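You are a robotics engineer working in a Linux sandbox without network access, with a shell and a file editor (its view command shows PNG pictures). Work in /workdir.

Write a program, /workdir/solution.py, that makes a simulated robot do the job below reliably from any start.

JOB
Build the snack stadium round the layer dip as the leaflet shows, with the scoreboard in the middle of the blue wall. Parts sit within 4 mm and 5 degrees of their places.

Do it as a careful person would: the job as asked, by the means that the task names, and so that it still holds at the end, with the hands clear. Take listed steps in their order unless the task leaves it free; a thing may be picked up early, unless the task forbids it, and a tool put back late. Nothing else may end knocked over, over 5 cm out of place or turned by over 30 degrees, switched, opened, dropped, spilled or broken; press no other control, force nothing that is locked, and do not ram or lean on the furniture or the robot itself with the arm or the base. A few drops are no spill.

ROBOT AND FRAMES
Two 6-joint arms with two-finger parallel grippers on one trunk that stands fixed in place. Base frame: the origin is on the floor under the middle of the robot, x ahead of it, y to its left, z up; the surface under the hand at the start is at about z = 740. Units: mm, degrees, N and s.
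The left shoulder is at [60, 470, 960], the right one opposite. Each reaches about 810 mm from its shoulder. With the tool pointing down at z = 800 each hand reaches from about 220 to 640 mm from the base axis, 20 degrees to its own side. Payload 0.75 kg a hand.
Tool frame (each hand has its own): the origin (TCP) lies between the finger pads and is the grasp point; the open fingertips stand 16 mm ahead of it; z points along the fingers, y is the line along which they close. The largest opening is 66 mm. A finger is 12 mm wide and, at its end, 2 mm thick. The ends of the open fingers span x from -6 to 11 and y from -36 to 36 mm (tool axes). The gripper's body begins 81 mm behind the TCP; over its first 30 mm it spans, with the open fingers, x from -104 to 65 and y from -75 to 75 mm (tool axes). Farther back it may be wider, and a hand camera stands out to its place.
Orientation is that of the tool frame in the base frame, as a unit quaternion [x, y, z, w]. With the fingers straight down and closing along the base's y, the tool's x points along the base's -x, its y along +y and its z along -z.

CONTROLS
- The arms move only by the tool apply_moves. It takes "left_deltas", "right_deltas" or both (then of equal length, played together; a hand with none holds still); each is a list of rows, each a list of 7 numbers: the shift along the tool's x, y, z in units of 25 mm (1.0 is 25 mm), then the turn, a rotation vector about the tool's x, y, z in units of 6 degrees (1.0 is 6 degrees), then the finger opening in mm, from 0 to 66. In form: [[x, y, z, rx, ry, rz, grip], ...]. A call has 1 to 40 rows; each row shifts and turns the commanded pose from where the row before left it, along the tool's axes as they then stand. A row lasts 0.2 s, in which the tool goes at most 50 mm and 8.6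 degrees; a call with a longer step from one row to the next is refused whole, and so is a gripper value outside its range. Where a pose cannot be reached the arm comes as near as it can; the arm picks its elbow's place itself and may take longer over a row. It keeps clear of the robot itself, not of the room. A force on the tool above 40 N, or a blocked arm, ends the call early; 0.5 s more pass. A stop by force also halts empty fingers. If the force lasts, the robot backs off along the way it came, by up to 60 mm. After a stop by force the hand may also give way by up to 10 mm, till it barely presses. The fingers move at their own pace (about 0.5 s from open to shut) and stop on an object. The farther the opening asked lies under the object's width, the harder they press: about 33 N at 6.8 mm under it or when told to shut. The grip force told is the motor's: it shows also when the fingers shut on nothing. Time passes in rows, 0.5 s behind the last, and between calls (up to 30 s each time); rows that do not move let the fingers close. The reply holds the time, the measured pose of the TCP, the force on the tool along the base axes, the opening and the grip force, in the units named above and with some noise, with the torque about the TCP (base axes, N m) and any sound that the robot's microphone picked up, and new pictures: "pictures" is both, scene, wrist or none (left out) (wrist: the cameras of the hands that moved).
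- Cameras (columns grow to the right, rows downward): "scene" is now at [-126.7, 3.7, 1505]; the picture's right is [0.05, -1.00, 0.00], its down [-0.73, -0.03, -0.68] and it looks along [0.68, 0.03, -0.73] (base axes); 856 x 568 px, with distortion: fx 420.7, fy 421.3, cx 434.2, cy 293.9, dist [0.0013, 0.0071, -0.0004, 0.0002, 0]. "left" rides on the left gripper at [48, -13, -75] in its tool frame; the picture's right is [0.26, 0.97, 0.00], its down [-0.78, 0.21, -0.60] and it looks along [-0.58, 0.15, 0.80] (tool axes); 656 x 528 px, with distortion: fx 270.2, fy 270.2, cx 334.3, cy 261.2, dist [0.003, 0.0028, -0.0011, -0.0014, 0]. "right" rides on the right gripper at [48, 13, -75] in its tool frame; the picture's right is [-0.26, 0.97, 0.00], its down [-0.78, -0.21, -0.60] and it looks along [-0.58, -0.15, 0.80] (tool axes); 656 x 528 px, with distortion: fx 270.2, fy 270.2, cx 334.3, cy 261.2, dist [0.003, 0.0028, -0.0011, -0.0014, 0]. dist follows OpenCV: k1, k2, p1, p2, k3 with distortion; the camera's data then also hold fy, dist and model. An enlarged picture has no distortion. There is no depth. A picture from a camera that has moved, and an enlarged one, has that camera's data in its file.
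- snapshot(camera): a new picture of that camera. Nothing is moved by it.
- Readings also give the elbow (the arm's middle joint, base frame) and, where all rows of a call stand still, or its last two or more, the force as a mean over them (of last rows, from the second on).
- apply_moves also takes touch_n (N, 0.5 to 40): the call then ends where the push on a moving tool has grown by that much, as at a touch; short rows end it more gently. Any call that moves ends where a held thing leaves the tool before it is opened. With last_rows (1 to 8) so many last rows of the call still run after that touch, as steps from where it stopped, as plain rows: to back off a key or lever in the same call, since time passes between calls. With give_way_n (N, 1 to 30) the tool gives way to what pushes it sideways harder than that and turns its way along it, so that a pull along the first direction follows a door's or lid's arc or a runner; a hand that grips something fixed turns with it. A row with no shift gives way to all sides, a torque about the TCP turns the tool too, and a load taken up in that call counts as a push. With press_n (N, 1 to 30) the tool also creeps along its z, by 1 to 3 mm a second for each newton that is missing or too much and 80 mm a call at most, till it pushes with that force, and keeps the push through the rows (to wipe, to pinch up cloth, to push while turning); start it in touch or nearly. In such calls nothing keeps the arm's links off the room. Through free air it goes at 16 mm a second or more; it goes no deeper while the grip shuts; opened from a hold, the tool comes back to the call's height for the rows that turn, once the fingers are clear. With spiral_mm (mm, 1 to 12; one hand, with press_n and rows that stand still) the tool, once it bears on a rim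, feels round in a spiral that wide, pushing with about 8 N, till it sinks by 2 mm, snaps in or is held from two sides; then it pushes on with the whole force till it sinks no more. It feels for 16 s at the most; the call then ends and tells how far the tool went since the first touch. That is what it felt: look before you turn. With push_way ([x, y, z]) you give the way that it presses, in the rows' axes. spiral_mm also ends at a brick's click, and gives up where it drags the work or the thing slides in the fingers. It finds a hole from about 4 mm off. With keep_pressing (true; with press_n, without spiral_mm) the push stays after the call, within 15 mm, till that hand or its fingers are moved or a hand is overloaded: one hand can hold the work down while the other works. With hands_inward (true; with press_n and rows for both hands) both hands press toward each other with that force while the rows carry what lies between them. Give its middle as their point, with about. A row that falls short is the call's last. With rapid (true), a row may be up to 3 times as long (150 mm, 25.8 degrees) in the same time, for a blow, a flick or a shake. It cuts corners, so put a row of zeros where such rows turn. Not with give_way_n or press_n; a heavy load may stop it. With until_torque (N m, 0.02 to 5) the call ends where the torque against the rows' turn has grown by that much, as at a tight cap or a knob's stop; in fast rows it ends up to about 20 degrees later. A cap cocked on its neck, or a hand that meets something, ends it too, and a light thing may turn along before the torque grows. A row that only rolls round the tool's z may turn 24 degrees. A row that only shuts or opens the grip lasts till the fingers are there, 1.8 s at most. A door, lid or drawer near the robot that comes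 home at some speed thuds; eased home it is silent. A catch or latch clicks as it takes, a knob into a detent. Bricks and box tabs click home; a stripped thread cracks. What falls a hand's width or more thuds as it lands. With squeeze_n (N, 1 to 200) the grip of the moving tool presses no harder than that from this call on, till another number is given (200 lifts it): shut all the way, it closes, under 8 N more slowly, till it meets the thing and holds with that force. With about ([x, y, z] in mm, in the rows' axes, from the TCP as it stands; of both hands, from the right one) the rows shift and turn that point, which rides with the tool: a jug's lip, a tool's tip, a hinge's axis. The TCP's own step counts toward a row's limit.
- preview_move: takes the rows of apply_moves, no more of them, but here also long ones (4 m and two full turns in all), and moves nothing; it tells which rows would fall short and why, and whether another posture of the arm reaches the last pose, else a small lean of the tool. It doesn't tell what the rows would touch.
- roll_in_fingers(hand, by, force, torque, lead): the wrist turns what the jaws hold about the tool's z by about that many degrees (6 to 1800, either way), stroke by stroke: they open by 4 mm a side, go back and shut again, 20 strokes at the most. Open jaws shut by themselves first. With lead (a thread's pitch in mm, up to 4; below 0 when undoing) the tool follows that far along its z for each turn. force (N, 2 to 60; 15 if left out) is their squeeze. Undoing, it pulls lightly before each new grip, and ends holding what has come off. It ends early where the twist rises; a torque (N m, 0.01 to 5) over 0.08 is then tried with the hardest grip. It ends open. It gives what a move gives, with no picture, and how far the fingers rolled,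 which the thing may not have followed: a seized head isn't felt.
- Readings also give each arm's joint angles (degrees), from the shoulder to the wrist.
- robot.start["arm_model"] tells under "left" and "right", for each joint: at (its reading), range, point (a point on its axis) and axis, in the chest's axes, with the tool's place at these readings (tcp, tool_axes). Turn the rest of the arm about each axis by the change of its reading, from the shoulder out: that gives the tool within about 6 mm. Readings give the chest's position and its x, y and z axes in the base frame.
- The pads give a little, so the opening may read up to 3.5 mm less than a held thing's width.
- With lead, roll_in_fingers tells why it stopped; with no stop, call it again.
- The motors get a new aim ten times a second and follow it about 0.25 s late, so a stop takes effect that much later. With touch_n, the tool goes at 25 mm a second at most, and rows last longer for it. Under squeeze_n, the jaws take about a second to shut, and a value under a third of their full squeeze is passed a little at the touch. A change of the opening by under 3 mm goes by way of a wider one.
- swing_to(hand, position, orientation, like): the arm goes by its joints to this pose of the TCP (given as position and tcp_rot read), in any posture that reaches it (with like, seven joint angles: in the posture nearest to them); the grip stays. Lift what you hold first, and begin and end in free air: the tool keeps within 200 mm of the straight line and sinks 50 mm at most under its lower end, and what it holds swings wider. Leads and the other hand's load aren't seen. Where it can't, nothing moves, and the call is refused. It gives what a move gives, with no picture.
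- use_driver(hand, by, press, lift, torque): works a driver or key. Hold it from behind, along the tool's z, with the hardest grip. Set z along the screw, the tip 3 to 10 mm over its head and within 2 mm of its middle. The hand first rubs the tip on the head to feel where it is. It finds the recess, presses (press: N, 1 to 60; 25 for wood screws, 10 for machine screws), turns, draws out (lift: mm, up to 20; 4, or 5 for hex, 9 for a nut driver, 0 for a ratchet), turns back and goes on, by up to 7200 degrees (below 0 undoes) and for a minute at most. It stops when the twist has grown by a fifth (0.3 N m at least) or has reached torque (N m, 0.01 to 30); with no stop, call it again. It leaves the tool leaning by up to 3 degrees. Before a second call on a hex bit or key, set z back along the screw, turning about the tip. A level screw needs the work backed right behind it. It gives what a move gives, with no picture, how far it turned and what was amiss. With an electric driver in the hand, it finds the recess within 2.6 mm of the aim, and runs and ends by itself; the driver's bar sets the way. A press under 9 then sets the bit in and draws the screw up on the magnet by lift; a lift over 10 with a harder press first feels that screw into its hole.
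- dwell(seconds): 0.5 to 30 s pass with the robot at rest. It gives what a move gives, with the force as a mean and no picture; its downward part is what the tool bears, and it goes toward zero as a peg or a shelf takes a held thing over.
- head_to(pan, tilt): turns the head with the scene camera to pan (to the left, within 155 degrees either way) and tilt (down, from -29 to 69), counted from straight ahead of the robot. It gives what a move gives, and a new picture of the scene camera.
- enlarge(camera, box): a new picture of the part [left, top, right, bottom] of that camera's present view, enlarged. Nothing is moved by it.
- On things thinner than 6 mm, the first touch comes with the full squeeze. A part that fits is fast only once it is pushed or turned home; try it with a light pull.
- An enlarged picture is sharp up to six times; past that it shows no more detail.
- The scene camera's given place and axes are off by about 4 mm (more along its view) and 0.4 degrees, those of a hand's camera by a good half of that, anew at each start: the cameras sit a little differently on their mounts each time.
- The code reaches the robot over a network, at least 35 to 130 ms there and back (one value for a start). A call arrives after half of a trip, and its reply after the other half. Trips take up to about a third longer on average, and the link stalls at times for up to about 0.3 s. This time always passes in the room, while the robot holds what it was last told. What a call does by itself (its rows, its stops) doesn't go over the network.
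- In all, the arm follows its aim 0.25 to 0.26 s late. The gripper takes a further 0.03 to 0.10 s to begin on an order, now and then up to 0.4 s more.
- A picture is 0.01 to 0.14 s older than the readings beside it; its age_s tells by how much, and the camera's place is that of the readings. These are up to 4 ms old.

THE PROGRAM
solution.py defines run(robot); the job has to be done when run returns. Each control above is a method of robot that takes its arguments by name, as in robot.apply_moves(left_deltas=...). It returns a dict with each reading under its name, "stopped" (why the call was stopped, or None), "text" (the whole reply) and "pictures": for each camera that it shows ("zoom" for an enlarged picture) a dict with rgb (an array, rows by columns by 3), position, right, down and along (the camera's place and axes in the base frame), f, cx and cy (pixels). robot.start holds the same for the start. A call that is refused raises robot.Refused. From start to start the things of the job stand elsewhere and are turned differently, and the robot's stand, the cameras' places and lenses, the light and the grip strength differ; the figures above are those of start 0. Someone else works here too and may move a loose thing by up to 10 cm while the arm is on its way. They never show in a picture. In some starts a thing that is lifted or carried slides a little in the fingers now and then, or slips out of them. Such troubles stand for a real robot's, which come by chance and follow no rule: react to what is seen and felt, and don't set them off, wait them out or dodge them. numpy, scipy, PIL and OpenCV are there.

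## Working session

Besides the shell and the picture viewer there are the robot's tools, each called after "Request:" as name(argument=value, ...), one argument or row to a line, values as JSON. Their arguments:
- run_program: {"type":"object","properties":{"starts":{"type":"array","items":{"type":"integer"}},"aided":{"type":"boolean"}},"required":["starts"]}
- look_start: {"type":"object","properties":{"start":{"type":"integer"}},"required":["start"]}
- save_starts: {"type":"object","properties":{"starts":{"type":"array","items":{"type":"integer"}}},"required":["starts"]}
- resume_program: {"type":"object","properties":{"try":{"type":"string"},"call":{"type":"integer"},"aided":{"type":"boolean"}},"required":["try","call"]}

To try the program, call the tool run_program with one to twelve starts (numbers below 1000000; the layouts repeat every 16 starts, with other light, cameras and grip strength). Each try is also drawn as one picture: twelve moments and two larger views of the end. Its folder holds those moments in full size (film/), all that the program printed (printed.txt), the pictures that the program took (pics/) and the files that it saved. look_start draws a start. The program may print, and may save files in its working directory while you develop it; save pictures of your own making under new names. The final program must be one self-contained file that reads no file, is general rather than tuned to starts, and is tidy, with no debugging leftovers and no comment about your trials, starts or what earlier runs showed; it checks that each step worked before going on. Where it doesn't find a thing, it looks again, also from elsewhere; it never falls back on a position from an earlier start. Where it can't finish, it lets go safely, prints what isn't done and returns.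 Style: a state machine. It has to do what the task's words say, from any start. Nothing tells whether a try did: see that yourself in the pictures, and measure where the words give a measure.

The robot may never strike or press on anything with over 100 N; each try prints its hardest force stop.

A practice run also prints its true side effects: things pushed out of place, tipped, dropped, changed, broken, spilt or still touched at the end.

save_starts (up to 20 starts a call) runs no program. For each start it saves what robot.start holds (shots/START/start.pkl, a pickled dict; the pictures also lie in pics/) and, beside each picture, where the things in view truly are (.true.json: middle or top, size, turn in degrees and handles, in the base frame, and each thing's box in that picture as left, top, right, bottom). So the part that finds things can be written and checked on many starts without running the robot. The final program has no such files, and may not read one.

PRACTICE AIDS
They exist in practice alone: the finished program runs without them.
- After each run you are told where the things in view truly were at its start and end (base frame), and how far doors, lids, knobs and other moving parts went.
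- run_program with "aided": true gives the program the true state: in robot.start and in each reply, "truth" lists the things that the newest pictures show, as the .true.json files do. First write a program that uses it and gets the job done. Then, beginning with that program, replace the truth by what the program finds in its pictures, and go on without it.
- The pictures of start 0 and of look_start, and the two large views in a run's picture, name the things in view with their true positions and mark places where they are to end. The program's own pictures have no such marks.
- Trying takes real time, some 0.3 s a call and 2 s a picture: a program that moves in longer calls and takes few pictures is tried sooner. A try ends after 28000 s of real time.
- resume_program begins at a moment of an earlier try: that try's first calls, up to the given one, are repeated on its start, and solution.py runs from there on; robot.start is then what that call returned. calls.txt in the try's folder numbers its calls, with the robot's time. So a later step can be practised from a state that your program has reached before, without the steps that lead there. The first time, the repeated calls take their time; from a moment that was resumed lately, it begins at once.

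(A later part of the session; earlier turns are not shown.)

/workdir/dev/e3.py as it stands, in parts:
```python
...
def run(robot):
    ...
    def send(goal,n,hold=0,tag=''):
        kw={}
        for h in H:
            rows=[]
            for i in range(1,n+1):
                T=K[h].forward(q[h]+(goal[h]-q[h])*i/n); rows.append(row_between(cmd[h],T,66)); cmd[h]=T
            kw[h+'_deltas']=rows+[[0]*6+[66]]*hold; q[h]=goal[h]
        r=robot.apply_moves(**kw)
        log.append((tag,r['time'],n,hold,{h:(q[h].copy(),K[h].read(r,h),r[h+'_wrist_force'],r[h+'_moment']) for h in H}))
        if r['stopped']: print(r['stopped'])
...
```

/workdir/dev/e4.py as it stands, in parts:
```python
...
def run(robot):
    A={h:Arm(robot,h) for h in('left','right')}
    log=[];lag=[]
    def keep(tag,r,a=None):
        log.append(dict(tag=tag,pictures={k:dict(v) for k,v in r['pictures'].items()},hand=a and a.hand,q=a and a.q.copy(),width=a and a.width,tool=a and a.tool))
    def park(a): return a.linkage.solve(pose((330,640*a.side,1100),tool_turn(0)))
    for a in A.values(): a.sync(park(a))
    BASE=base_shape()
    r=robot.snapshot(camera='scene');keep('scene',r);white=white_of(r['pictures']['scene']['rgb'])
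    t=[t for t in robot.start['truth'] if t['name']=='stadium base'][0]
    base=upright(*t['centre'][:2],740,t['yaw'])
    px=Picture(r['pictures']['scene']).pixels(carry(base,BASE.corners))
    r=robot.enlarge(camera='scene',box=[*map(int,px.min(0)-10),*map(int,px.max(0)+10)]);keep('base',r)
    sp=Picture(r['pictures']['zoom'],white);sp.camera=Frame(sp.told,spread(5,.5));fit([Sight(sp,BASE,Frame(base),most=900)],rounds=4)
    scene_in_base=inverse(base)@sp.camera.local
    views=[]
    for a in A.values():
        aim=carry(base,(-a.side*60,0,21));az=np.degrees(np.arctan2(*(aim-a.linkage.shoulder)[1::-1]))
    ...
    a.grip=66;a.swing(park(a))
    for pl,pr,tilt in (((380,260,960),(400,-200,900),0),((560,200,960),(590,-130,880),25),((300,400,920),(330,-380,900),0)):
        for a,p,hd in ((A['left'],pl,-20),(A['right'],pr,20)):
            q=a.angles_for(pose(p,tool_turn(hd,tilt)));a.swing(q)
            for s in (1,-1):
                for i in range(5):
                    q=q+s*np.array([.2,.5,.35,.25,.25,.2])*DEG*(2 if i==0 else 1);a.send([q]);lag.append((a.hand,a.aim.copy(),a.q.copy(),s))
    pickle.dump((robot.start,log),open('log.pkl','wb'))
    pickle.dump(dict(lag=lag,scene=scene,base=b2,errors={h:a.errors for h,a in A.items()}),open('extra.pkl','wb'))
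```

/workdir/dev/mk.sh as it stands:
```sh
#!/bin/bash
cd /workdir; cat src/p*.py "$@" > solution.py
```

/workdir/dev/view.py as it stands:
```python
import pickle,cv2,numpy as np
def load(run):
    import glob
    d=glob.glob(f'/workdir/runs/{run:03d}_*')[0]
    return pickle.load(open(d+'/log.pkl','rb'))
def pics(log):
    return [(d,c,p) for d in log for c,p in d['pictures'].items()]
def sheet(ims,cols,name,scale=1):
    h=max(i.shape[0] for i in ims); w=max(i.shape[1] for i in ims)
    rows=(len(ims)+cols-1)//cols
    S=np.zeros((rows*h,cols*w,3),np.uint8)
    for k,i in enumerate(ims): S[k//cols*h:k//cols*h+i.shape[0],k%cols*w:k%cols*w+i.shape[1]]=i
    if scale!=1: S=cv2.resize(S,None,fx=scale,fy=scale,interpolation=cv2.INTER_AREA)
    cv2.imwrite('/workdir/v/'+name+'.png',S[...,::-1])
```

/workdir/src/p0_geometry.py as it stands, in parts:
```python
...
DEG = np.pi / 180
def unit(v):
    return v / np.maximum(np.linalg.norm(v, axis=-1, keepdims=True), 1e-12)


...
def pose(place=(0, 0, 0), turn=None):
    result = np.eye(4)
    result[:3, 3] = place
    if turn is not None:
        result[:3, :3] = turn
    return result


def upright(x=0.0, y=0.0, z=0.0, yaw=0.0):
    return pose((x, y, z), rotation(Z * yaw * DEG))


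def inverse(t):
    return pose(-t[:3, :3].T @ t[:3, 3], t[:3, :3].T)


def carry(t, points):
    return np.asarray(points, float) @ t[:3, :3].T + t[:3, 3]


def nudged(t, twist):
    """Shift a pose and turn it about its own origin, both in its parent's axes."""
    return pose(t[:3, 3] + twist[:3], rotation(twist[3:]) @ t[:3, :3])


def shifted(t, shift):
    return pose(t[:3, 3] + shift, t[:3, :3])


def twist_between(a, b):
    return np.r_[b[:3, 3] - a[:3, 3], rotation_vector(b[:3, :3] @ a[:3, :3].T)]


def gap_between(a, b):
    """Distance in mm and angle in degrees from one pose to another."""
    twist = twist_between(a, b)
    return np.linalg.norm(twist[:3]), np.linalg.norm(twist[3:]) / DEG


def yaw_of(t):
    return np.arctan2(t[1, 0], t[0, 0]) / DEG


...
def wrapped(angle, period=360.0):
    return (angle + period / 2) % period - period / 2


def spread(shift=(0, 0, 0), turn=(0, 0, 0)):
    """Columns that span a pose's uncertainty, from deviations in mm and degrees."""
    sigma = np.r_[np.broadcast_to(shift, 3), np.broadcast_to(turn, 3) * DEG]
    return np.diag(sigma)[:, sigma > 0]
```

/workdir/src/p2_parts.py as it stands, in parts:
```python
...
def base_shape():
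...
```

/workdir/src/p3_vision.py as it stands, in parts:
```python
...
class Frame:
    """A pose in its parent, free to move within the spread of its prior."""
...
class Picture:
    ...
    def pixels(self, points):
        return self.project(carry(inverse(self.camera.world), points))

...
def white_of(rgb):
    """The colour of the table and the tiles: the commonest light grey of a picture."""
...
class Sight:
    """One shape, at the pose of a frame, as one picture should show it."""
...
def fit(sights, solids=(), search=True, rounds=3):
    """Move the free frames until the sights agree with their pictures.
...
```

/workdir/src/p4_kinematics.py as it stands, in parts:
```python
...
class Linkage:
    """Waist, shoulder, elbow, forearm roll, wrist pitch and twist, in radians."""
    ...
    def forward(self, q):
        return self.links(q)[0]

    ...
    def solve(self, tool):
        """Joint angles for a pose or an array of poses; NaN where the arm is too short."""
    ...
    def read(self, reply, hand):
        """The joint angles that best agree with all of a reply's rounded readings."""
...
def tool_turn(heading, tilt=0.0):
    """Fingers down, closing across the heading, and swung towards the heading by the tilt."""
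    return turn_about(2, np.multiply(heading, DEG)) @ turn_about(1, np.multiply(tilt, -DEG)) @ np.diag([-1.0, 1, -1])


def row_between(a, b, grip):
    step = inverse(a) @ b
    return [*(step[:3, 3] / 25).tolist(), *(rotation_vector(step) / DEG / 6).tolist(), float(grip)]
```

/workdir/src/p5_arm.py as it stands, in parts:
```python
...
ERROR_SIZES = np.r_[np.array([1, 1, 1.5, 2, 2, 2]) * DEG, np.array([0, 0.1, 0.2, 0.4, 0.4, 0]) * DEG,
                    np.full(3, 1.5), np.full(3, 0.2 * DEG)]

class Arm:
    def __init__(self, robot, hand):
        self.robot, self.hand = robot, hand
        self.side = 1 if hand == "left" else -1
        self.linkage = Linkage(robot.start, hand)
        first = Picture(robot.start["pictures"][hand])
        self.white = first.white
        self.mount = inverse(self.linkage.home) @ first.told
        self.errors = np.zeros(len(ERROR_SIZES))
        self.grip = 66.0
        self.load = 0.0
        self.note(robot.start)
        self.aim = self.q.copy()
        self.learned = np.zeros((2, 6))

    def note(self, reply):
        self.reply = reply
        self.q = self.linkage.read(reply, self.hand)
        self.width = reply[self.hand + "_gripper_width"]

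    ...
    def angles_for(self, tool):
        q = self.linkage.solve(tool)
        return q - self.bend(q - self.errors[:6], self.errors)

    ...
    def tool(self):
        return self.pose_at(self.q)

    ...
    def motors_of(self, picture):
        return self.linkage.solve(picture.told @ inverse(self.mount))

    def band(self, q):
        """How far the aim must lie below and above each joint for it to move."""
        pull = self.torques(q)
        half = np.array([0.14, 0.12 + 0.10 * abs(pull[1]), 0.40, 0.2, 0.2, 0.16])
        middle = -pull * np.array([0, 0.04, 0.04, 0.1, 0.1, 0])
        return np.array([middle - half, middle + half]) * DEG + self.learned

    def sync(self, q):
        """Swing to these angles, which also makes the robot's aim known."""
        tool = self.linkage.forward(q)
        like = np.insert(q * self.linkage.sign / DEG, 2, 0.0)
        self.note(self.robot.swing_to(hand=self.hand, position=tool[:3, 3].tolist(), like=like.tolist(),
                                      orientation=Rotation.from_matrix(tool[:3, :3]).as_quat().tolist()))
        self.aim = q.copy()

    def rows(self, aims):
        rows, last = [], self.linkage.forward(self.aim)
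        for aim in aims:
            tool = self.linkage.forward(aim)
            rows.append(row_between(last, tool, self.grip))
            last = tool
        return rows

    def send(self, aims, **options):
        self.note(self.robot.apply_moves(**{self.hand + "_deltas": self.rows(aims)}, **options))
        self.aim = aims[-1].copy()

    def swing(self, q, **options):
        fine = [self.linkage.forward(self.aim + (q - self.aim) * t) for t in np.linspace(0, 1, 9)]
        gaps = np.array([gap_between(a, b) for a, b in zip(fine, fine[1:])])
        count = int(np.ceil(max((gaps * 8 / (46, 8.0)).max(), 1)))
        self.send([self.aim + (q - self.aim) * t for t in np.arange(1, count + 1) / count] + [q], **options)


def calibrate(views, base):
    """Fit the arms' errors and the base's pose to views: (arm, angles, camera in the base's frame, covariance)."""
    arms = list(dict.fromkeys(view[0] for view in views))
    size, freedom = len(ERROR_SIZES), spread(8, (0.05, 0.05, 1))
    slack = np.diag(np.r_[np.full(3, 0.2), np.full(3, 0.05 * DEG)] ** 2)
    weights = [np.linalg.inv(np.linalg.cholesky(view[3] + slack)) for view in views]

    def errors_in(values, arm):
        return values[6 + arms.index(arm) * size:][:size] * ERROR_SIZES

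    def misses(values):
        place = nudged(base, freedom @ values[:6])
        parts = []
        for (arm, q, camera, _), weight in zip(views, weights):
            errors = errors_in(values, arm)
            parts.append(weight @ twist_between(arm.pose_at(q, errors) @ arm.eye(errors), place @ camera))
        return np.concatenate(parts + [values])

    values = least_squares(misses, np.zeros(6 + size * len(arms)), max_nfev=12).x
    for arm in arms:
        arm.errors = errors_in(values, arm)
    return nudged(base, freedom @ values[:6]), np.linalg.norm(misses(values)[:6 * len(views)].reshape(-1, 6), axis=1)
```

View /workdir/v/z1.png

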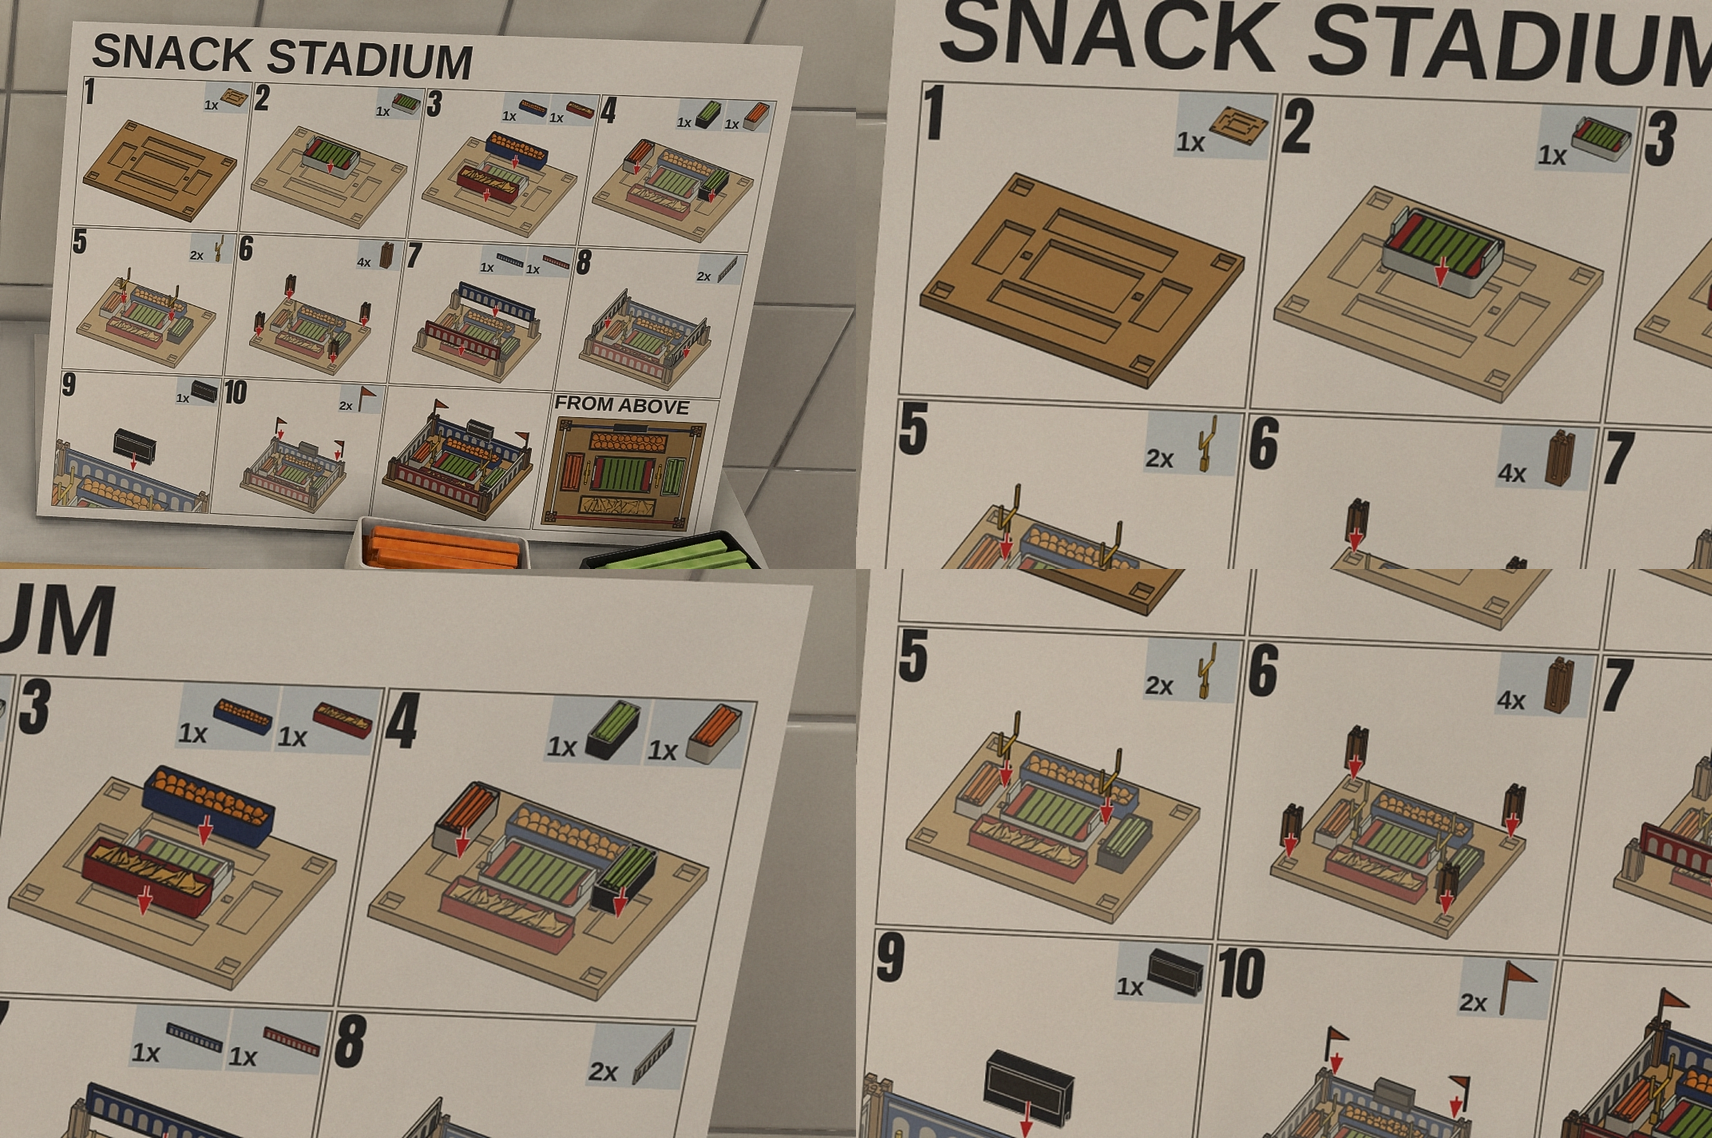

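View /workdir/v/z2.png

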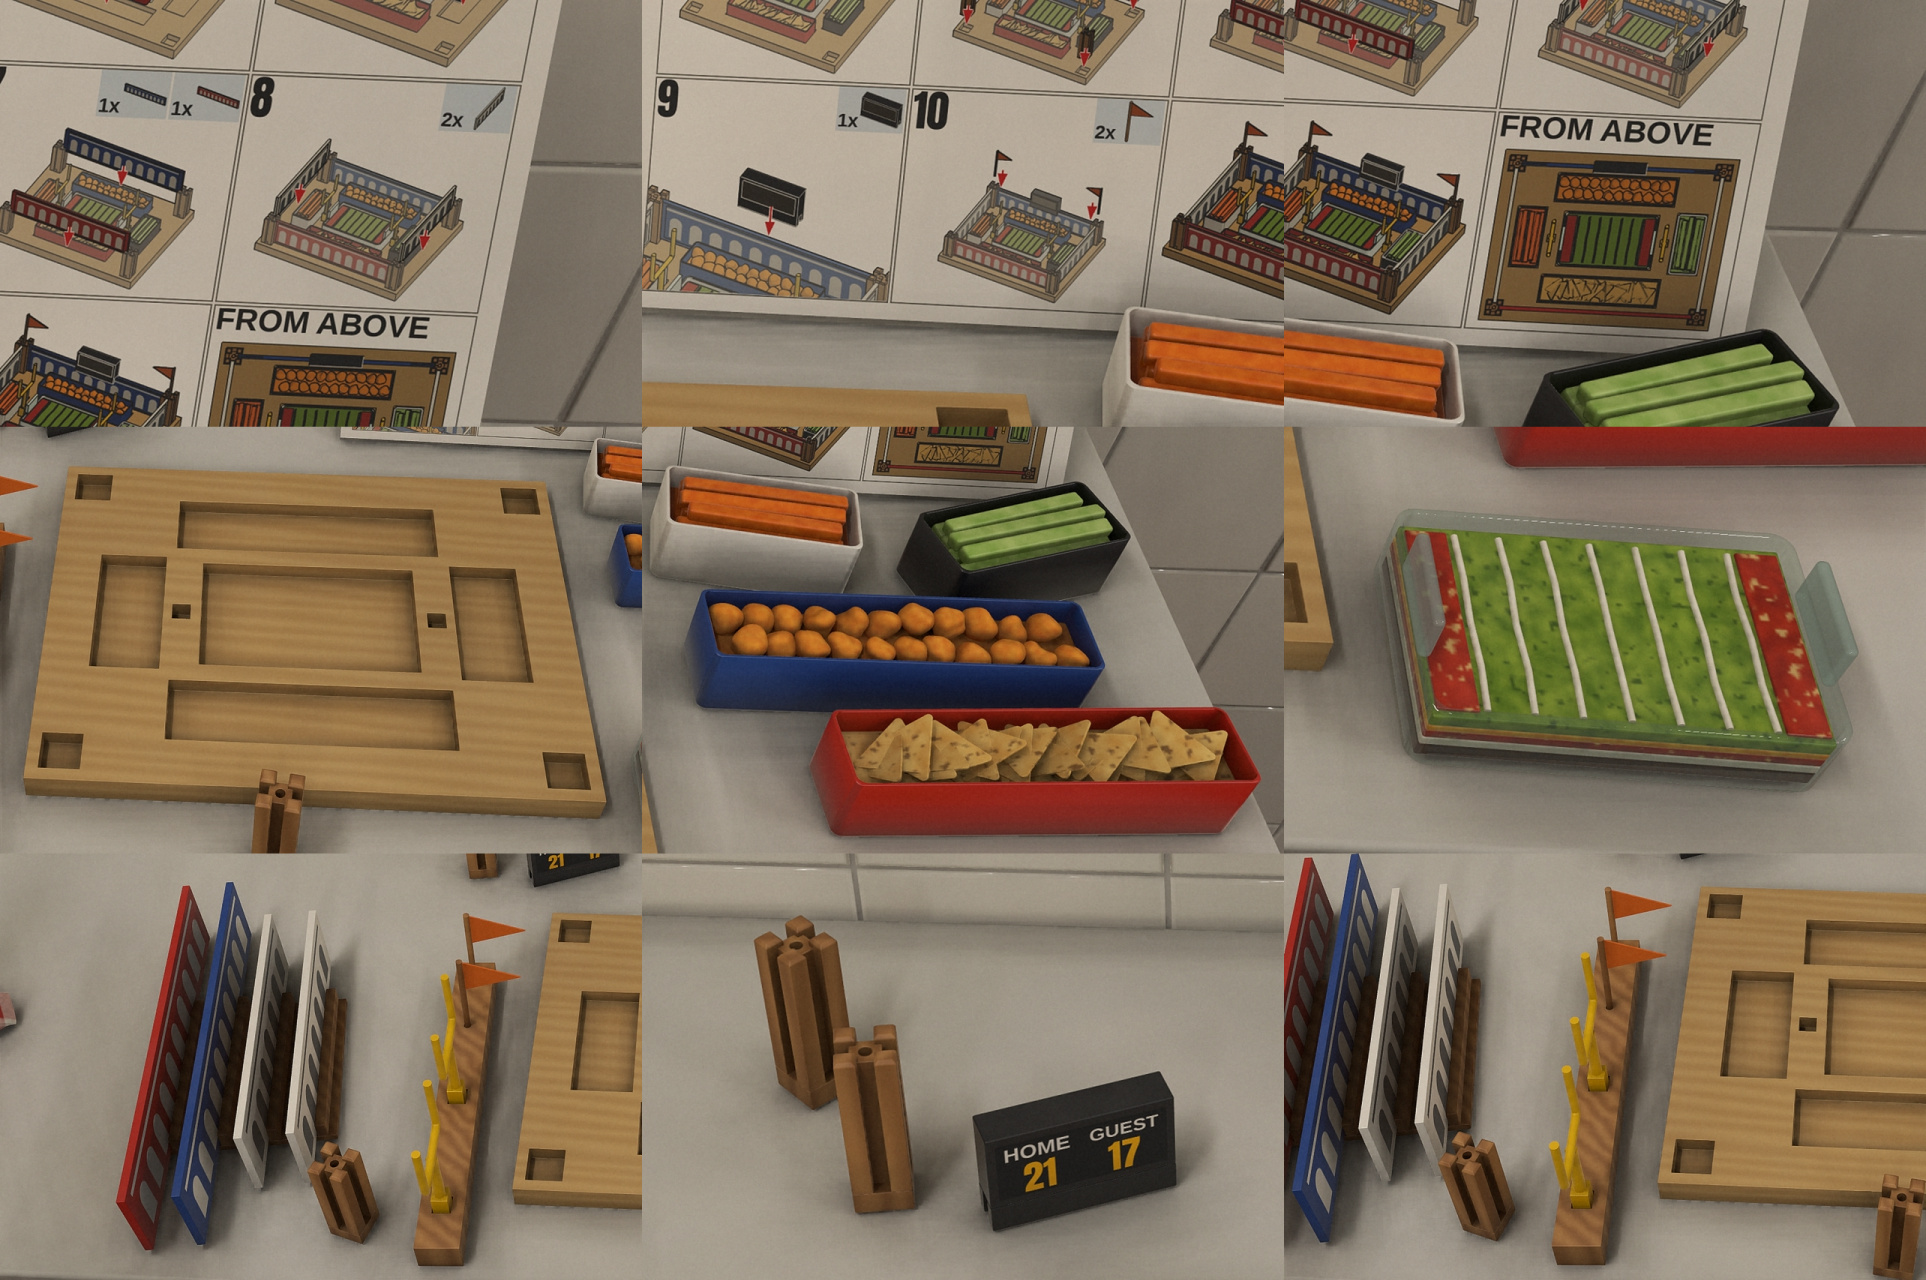

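```bash
cd /workdir; python3 - <<'E'
import re
s=open('src/p5_arm.py').read()
a=s.index("    def rows(self, aims):"); b=s.index("def calibrate(")
new='''    def rows(self, aims):
        rows, last = [], self.aim
        for aim in aims:
            count = 1
            while True:
                tools = [self.linkage.forward(q) for q in np.linspace(last, aim, count + 1)]
                if all((np.array(gap_between(a, b)) < ROW_LIMIT).all() for a, b in zip(tools, tools[1:])):
                    break
                count += 1
            rows += [row_between(a, b, self.grip) for a, b in zip(tools, tools[1:])]
            last = aim
        return rows

    def send(self, aims, pictures=None, **options):
        """Play aims for the joints; returns why the robot stopped early, if it did."""
        rows = self.rows(aims)
        while rows:
            part, rows = rows[:40], rows[40:]
            self.note(self.robot.apply_moves(**{self.hand + "_deltas": part}, **options,
                                             pictures=pictures if pictures and not rows else "none"))
            stopped = self.reply["stopped"]
            if stopped:
                print(f"{self.hand} arm stopped: {stopped}")
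                self.sync(self.q + self.band(self.q).mean(0))
                return stopped
        self.aim = aims[-1].copy()
        return None

    def follow(self, path, learn=True, **options):
        """Go through joint angles, with the aim leading each joint by its friction."""
        start, aims = self.q, []
        last, lead, way = self.q, self.aim - self.q, np.zeros(6)
        for q in path:
            low, high = self.band(q)
            moving = np.abs(q - last) > FINEST_STEP
            way, last = np.where(moving, np.sign(q - last), way), np.where(moving, q, last)
            lead = np.where(way > 0, high, np.where(way < 0, low, lead))
            aims.append(last + lead)
        stopped = self.send(aims, **options)
        if learn and not stopped:
            stuck = (self.q - start) * way < FINEST_STEP / 2
            short = np.clip(last - self.q + stuck * way * FINEST_STEP, -0.5 * DEG, 0.5 * DEG)
            self.learned += np.array([way < 0, way > 0]) * short
        return stopped

    def paced(self, corners, speed=1.0):
        """Rows along a line through joint angles that start and end gently."""
        corners = np.array([self.q, *corners])
        fine = np.concatenate([np.linspace(a, b, 8, endpoint=False) for a, b in zip(corners, corners[1:])]
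                              + [corners[-1:]])
        tools = [self.linkage.forward(q) for q in fine]
        steps = [(np.array(gap_between(a, b)) / ROW_LIMIT).max() / 0.85 for a, b in zip(tools, tools[1:])]
        run = np.r_[0, np.cumsum(steps)] + 1e-9 * np.arange(len(fine))
        marks = [run[-1]]
        while marks[-1] > 0:
            marks.append(marks[-1] - min(speed, 0.03 + 1.2 * (run[-1] - marks[-1]), 0.25 + 0.5 * marks[-1]))
        return np.column_stack([np.interp(marks[-2::-1] + marks[:1], run, joint) for joint in fine.T])

    def swing(self, corners, speed=1.0, **options):
        return self.follow(self.paced(corners, speed), **options)

    def line(self, tool, speed=0.3, **options):
        """Go straight to a pose."""
        start = self.tool
        twist = twist_between(start, tool)
        count = int(np.linalg.norm(twist[:3]) / 15) + 1
        return self.swing([self.angles_for(nudged(start, twist * k / count)) for k in range(1, count + 1)],
                          speed, **options)

    def settle(self, tool, tip=(0, 0, 0), tolerance=0.4, tries=5):
        """Correct in free air till a point of the tool is in its place."""
        goal = self.angles_for(tool)
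        for _ in range(tries):
            miss = np.linalg.norm(carry(self.tool, tip) - carry(tool, tip))
            if miss < tolerance and gap_between(self.tool, tool)[1] < tolerance:
                return True
            self.swing([goal], 0.2)
        return False


'''
s=s[:a]+new+s[b:]
s=s.replace("\n\nclass Arm:","ROW_LIMIT = (49.0, 8.4)\nFINEST_STEP = np.array([0.015, 0.015, 0.02, 0.04, 0.04, 0.08]) * DEG\n\n\nclass Arm:",1)
s=s.replace("def calibrate(views, base):","def calibrate(views, base, freedom=spread(8, (0.05, 0.05, 1))):").replace("size, freedom = len(ERROR_SIZES), spread(8, (0.05, 0.05, 1))","size = len(ERROR_SIZES)")
open('src/p5_arm.py','w').write(s)
E
cat > dev/e5.py <<'E'


import pickle,traceback
np.set_printoptions(precision=2,suppress=True,linewidth=200)
def run(robot):
    A={h:Arm(robot,h) for h in('left','right')};L,R=A['left'],A['right']
    log=[];lag=[];extra={}
    for a in A.values():
        def wrap(a=a,old=a.send):
            def send(aims,**o):
                q0=a.q.copy();r=old(aims,**o);lag.append((a.hand,np.array(aims),q0,a.q.copy(),a.load,a.reply['time'],a.reply[a.hand+'_wrist_force'],r));return r
            a.send=send
        wrap()
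    def keep(tag,r,a=None):
        log.append(dict(tag=tag,pictures={k:dict(v) for k,v in r['pictures'].items()},hand=a and a.hand,q={h:b.q.copy() for h,b in A.items()},width={h:b.width for h,b in A.items()},truth=r.get('truth')))
    def park(a): return a.linkage.solve(pose((330,640*a.side,1100),tool_turn(0)))
    T={}
    def learn(r):
        d={}
        for t in r.get('truth') or []: d.setdefault(t['name'],[]).append(t)
        T.update(d)
    def tp(name,i=0):
        t=T[name][i];return upright(*t['centre'][:2],740,t['yaw'])
    def zoom(c,tag,size=60,a=None):
        pp=Picture(log[0]['pictures']['scene']);pp.camera=Frame(extra['scene']);u,v=pp.pixels(c)
        u=np.clip(u,size,855-size);v=np.clip(v,size*.66,567-size*.66)
        keep(tag,robot.enlarge(camera='scene',box=[int(u-size),int(v-size*.66),int(u+size),int(v+size*.66)]),a)
    def look(a,tag,size=70,c=None):
        a.send([a.aim],pictures='wrist');keep(tag,a.reply,a);zoom(a.tool[:3,3] if c is None else c,tag,size,a)
    def status(a,tag,goal=None):
        print(tag,a.hand,'t',a.reply['time'],'at',a.tool[:3,3],'w',a.width,'gf',a.reply[a.hand+'_grip_force'],'F',a.reply[a.hand+'_wrist_force'],'' if goal is None else twist_between(goal,a.tool)*[1,1,1,57.3,57.3,57.3])
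    def truth(name):
        t=log[-1]['truth'] or []
        print('   truth',[(x['centre'],x.get('yaw'),{k:v for k,v in x.items() if k not in('name','centre','yaw','size','box')}) for x in t if x['name']==name])
    def ang(a,t):
        q=a.angles_for(t)
        assert np.isfinite(q).all(),('unreachable',t[:3,3])
        return q
    def high(a,t):
        t=t.copy();t[2,3]=max(t[2,3],990)
        for i in range(60):
            q=a.angles_for(t)
            if np.isfinite(q).all() and q[2]>35*DEG: return q
            t[:2,3]+=unit(a.linkage.shoulder[:2]-t[:2,3])*8
    def go(a,t): a.swing([high(a,a.tool),high(a,t),ang(a,t)])
    def grip(a,w): a.grip=w;a.send([a.aim]*3)
    def pick(a,g,opening,tag,up=60,lift=None):
        a.grip=opening;go(a,shifted(g,Z*up));a.settle(shifted(g,Z*up),tolerance=1);look(a,tag+' hover')
        a.line(shifted(g,Z*25));a.settle(shifted(g,Z*25));status(a,tag+' above',shifted(g,Z*25))
        a.line(g,0.15);status(a,tag+' down',g);a.settle(g,tolerance=.8,tries=2);look(a,tag+' down')
        grip(a,0);status(a,tag+' shut',g);look(a,tag+' shut')
        a.line(shifted(g,Z*(lift or up)),.2);status(a,tag+' lifted',shifted(g,Z*(lift or up)));look(a,tag+' lifted',90)
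    def put(a,g,opening,tag,name,up=60,depth=10,tip=(0,0,0)):
        go(a,shifted(g,Z*up));a.settle(shifted(g,Z*up),tolerance=1);look(a,tag+' over',90);truth(name)
        h=shifted(g,Z*(depth+4));a.line(h);a.settle(h,tip,.3,8);status(a,tag+' near',h);look(a,tag+' near');truth(name)
        for dz in np.arange(depth+1,-7,-3.):
            h=shifted(g,Z*dz);a.follow([ang(a,h)],learn=False);status(a,f'{tag} dz {dz}',h)
        look(a,tag+' in');truth(name)
        grip(a,opening);a.line(shifted(a.tool,Z*up));look(a,tag+' done');truth(name)
    def main():
        learn(robot.start)
        for a in A.values(): a.sync(park(a))
        BASE=base_shape()
        r=robot.snapshot(camera='scene');keep('scene',r);learn(r);white=white_of(r['pictures']['scene']['rgb'])
        base=tp('stadium base');extra['scene']=Picture(r['pictures']['scene']).told
        zoom(base[:3,3],'base',130)
        sp=Picture(log[-1]['pictures']['zoom'],white);sp.camera=Frame(sp.told,spread(5,.5));fit([Sight(sp,BASE,Frame(base),most=900)],rounds=4)
        extra['scene']=sp.camera.local
        zoom(carry(base,(230,250,90)),'leaflet',130)
        zoom(carry(base,(330,0,20)),'right',130)
        zoom(carry(base,(-330,0,20)),'left',160)
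        views=[]
        for a in A.values():
            aim=carry(base,(-a.side*60,0,21));az=np.degrees(np.arctan2(*(aim-a.linkage.shoulder)[1::-1]))
            for hd,tilt,dist,u in ((0,0,200,120),(60,15,190,90),(-60,20,190,90),(0,35,220,0),(-115*a.side,-10,170,120),(90*a.side,0,170,140),(0,10,270,40)):
                Rm=tool_turn(az+hd,tilt);lk=Rm@unit(np.array([-.2,0,1]))
                p=carry(base,(-a.side*u,-20,21))-lk*dist
                for i in range(40):
                    q=a.linkage.solve(pose(p,Rm))
                    if np.isfinite(q).all() and q[2]>35*DEG: break
                    p[:2]+=unit(a.linkage.shoulder[:2]-p[:2])*8
                a.swing([q],pictures='wrist');keep('cal',a.reply,a)
                pic=Picture(a.reply['pictures'][a.hand],a.white);pic.camera=Frame(pic.told,spread(7,2.5))
                pic.hidden=cv2.dilate((pic.rgb.max(2)<55).astype(np.uint8),np.ones((7,7)))
                s=Sight(pic,BASE,Frame(base),most=400);fit([s],rounds=4)
                if s.agreement>.8: views.append((a,a.motors_of(pic),inverse(base)@pic.camera.local,pic.camera.covariance))
            a.swing([park(a)])
        b2,res=calibrate(views,base,spread(.3,(.02,.02,.3)));print('cal',twist_between(base,b2)*[1,1,1,57.3,57.3,57.3],res)
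        base=b2;extra.update(base=b2,errors={h:a.errors for h,a in A.items()})
        key=tuple(int(round(v)) for v in T['layer dip dish'][0]['centre'][:2])
        def facing(p):
            return p if abs(wrapped(yaw_of(p)+90))<90 else p@upright(yaw=180)
        if key==(341,-340):
            a=R;P=np.array([400,-230,1100.])
            for w,lst in ((66,((0,30),(45,30),(90,0),(135,0),(170,0),(100,50),(60,0),(20,0),(-45,0),(-90,0),(10,75),(90,85))),(10,((0,30),(90,0),(90,85)))):
                a.grip=w
                for hd,tilt in lst:
                    q=a.angles_for(pose(P,tool_turn(hd,tilt)))
                    if np.isfinite(q).all() and (q>a.linkage.limits[:,0]).all() and (q<a.linkage.limits[:,1]).all():
                        a.swing([q]);zoom(carry(a.tool,(0,0,-70)),f'sil {w} {hd} {tilt}',150,a)
            a.grip=66;a.swing([park(a)])
            for pl,pr,tilt in (((380,260,960),(400,-200,900),0),((600,200,960),(590,-130,880),35),((300,400,920),(330,-380,900),0)):
                for a,p,hd in ((L,pl,-20),(R,pr,20)):
                    t=pose(p,tool_turn(hd,tilt));go(a,t)
                    for d in ((0,0,0),(0,0,-20),(1,0,-20),(1,-1,-20),(0,0,-23),(0,1,-20)):
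                        g=shifted(t,d);a.line(g);e=[twist_between(g,a.tool)[:3]]
                        for k in range(3):
                            if not a.settle(g,tolerance=.3,tries=1): e.append(twist_between(g,a.tool)[:3])
                        print(a.hand,d,*e)
                    a.swing([high(a,a.tool),park(a)])
        if key==(337,-281):
            g=base@pose((0,-125,21+10),tool_turn(0,0));g=base@pose((0,-125,21+10),tool_turn(0,15)) if not np.isfinite(L.angles_for(g)).all() else g
            a=L;a.grip=55;go(a,shifted(g,Z*50));a.settle(shifted(g,Z*50),tolerance=1);a.line(g,.15);status(a,'rim',g);look(a,'rim');grip(a,0);status(a,'rim shut',g)
            for d in (15,30,45,60,75):
                h=shifted(g,-X*d);a.line(h,.1,learn=False);status(a,f'drag {d}',h)
            look(a,'dragged',150);truth('stadium base');learn(log[-1])
            grip(a,55);a.line(shifted(a.tool,Z*60));a.swing([high(a,a.tool),park(a)])
            r=robot.snapshot(camera='scene');keep('scene',r);learn(r);base=tp('stadium base');print(T['stadium base'])
        if key in((337,-281),(344,-410)):
            G=pose((72.5,0,54),tool_turn(90,20));p=facing(tp('layer dip dish'))
            pick(R,p@G,26,'dish',lift=25);truth('layer dip dish');R.send([R.aim]*15);look(R,'dish wait',90);truth('layer dip dish');status(R,'dish wait')
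            R.line(shifted(p@G,Z*80));put(R,base@upright(z=13)@G,26,'dish','layer dip dish')
            R.swing([high(R,R.tool),park(R)])
        if key==(341,-371):
            G=pose((50,0,36),tool_turn(180,35));p=facing(tp('red snack tray'))
            pick(R,p@G,62,'red');truth('red snack tray');put(R,base@upright(0,-84,13)@G,56,'red','red snack tray')
            G=pose((93.7,0,46),tool_turn(90,30));p=facing(tp('blue snack tray'))
            pick(R,p@G,16,'blue');truth('blue snack tray');put(R,base@upright(0,84,13)@G,14,'blue','blue snack tray')
            G=pose((0,0,36),tool_turn(180,0));p=facing(tp('black snack tray'))
            pick(R,p@G,62,'black');truth('black snack tray');put(R,base@upright(127,0,13,90)@G@upright(),56,'black','black snack tray') if 0 else put(R,base@upright(127,0,13,-90)@G,56,'black','black snack tray')
        if key==(357,-399):
            p=tp('blue stadium wall');p[2,3]=746
            G=pose((-100,0,59),tool_turn(0,40))
            pick(L,p@G,22,'wall',up=50,lift=85);L.send([L.aim]*15);look(L,'wall wait',130);truth('blue stadium wall')
            M=upright(330,0,900,-90);go(L,M@G);L.settle(M@G);look(L,'wall meet',130,M[:3,3]);truth('blue stadium wall')
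            G2=pose((100,0,59),tool_turn(180,40))
            R.grip=26;go(R,shifted(M@G2,Z*50));look(R,'wall meet2',130,M[:3,3])
            for s in (60,30,0,-30,-50):
                h=M@pose((s,0,110),tool_turn(180,40));print(s,robot.preview_move(right_deltas=[row_between(R.linkage.forward(R.aim),R.linkage.forward(ang(R,h)),26)])['text'][:400])
            R.line(M@G2,.2);R.settle(M@G2,tolerance=1,tries=2);grip(R,0);status(R,'take',M@G2);look(R,'wall both',130,M[:3,3])
            grip(L,26);L.line(shifted(L.tool,Z*50));look(R,'wall taken',130,M[:3,3]);truth('blue stadium wall');L.swing([high(L,L.tool),park(L)])
            R.send([R.aim]*15);look(R,'wall wait2',130,M[:3,3]);truth('blue stadium wall')
        if key==(350,-372):
            p=min((tp('corner post',i) for i in range(len(T['corner post']))),key=lambda p:np.linalg.norm(p[:2,3]-(416,530)))
            p=p@upright(yaw=-90*round(yaw_of(p)/90));G=pose((0,0,70),tool_turn(0,20))
            pick(L,p@G,46,'post',up=50,lift=70);put(L,base@upright(-163,-120,13,0)@G,40,'post','corner post',tip=carry(inverse(G),(0,0,0)))
            p=facing(tp('goal post'));p[2,3]=745;G=pose((0,0,78),tool_turn(90,20))
            pick(L,p@G,30,'goal',up=60,lift=60);put(L,base@upright(-90,0,6)@G,24,'goal','goal post',depth=16,tip=carry(inverse(G),(0,0,0)))
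    try: main()
    except Exception: traceback.print_exc();print(traceback.format_exc())
    pickle.dump((robot.start,log),open('log.pkl','wb'))
    pickle.dump(dict(extra,lag=lag),open('extra.pkl','wb'))
E
cd dev; ./mk.sh dev/e5.py; python3 - <<'E'
exec(open('lib.py').read())
st=pickle.load(open('../shots/0/start.pkl','rb'))
for h in('left','right'): print(Linkage(st,h).limits/DEG)
print(json.load(open('../shots/0/pics/000_scene.true.json'))['things'][:20])
a=Arm(type('R',(),{'start':st}),'left')
p=a.paced([a.q+np.array([.5,.1,.1,0,0,0])]);print(len(p),np.diff(p[:,0])/DEG)
p=a.paced([a.q+np.array([.001,.0,.0,0,0,0])],.2);print(len(p),(p[:,0]-a.q[0])/DEG)
p=a.paced([a.q]);print(len(p))
E
```

```text
[[-175.  175.]
 [-104.   70.]
 [   2.  178.]
 [-175.  175.]
 [-105.  126.]
 [-175.  175.]]
[[-175.  175.]
 [-104.   70.]
 [   2.  178.]
 [-175.  175.]
 [-105.  126.]
 [-175.  175.]]
[{'name': 'stadium base', 'centre': [480.0, -55.0, 750.0], 'size': [370.0, 284.0, 21.0], 'yaw': -90.0, 'tilt': 0, 'foot_top_z': [740.0, 761.0], 'box': [387, 276, 569, 385]}, {'name': 'layer dip dish', 'centre': [341.0, -340.0, 770.0], 'size': [150.0, 90.0, 60.0], 'yaw': -92.0, 'tilt': 0, 'foot_top_z': [740.0, 800.0], 'box': [577, 355, 668, 409]}, {'name': 'red snack tray', 'centre': [465.0, -425.0, 761.0], 'size': [190.0, 46.0, 42.0], 'yaw': -87.0, 'tilt': 0, 'foot_top_z': [740.0, 782.0], 'box': [597, 319, 695, 348]}, {'name': 'blue snack tray', 'centre': [537.0, -375.0, 761.0], 'size': [190.0, 46.0, 42.0], 'yaw': -90.0, 'tilt': 0, 'foot_top_z': [740.0, 782.0], 'box': [569, 294, 661, 321]}, {'name': 'white snack tray', 'centre': [621.0, -324.0, 761.0], 'size': [100.0, 46.0, 42.0], 'yaw': -99.0, 'tilt': 0, 'foot_top_z': [740.0, 782.0], 'box': [575, 270, 608, 295]}, {'name': 'black snack tray', 'centre':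 [613.0, -458.0, 761.0], 'size': [100.0, 46.0, 42.0], 'yaw': -72.0, 'tilt': 0, 'foot_top_z': [740.0, 782.0], 'box': [616, 271, 666, 296]}, {'name': 'red stadium wall', 'centre': [437.0, 408.0, 778.0], 'size': [310.0, 6.0, 65.0], 'yaw': 10.0, 'tilt': 0, 'foot_top_z': [746.0, 811.0], 'box': [248, 267, 281, 395]}, {'name': 'blue stadium wall', 'centre': [443.0, 373.0, 778.0], 'size': [310.0, 6.0, 65.0], 'yaw': 10.0, 'tilt': 0, 'foot_top_z': [746.0, 811.0], 'box': [268, 265, 296, 393]}, {'name': 'white stadium wall', 'centre': [449.0, 337.0, 778.0], 'size': [224.0, 6.0, 65.0], 'yaw': 10.0, 'tilt': 0, 'foot_top_z': [746.0, 811.0], 'box': [289, 277, 309, 372]}, {'name': 'white stadium wall', 'centre': [455.0, 302.0, 778.0], 'size': [224.0, 6.0, 65.0], 'yaw': 10.0, 'tilt': 0, 'foot_top_z': [746.0, 811.0], 'box': [307, 275, 324, 371]}, {'name': 'corner post', 'centre': [298.0, -31.0, 782.0], 'size': [26.0, 26.0, 84.0], 'yaw': 171.0, 'tilt': 0, 'foot_top_z': [740.0, 824.0], 'box': [458, 370, 475, 405]}, {'name': 'corner post', 'centre': [767.0, 245.0, 782.0], 'size': [26.0, 26.0, 84.0], 'yaw': 46.0, 'tilt': 0, 'foot_top_z': [740.0, 824.0], 'box': [358, 215, 372, 247]}, {'name': 'corner post', 'centre': [697.0, 204.0, 782.0], 'size': [26.0, 26.0, 84.0], 'yaw': 99.0, 'tilt': 0, 'foot_top_z': [740.0, 824.0], 'box': [369, 233, 382, 264]}, {'name': 'corner post', 'centre': [316.0, 243.0, 782.0], 'size': [26.0, 26.0, 84.0], 'yaw': 163.0, 'tilt': 0, 'foot_top_z': [740.0, 824.0], 'box': [316, 357, 340, 392]}, {'name': 'goal post', 'centre': [320.0, 177.0, 808.0], 'size': [12.0, 62.0, 125.0], 'yaw': -88.0, 'tilt': 0, 'foot_top_z': [745.0, 870.0], 'box': [352, 334, 366, 381]}, {'name': 'orange pennant', 'centre': [487.0, 162.0, 792.0], 'size': [48.0, 5.0, 95.0], 'yaw': -87.0, 'tilt': 1, 'foot_top_z':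 [744.0, 840.0], 'box': [367, 292, 391, 316]}]
11 [4.12 5.29 5.36 5.42 3.86 1.77 0.8  0.37 0.17 0.  ]
2 [0.06 0.06]
2
```

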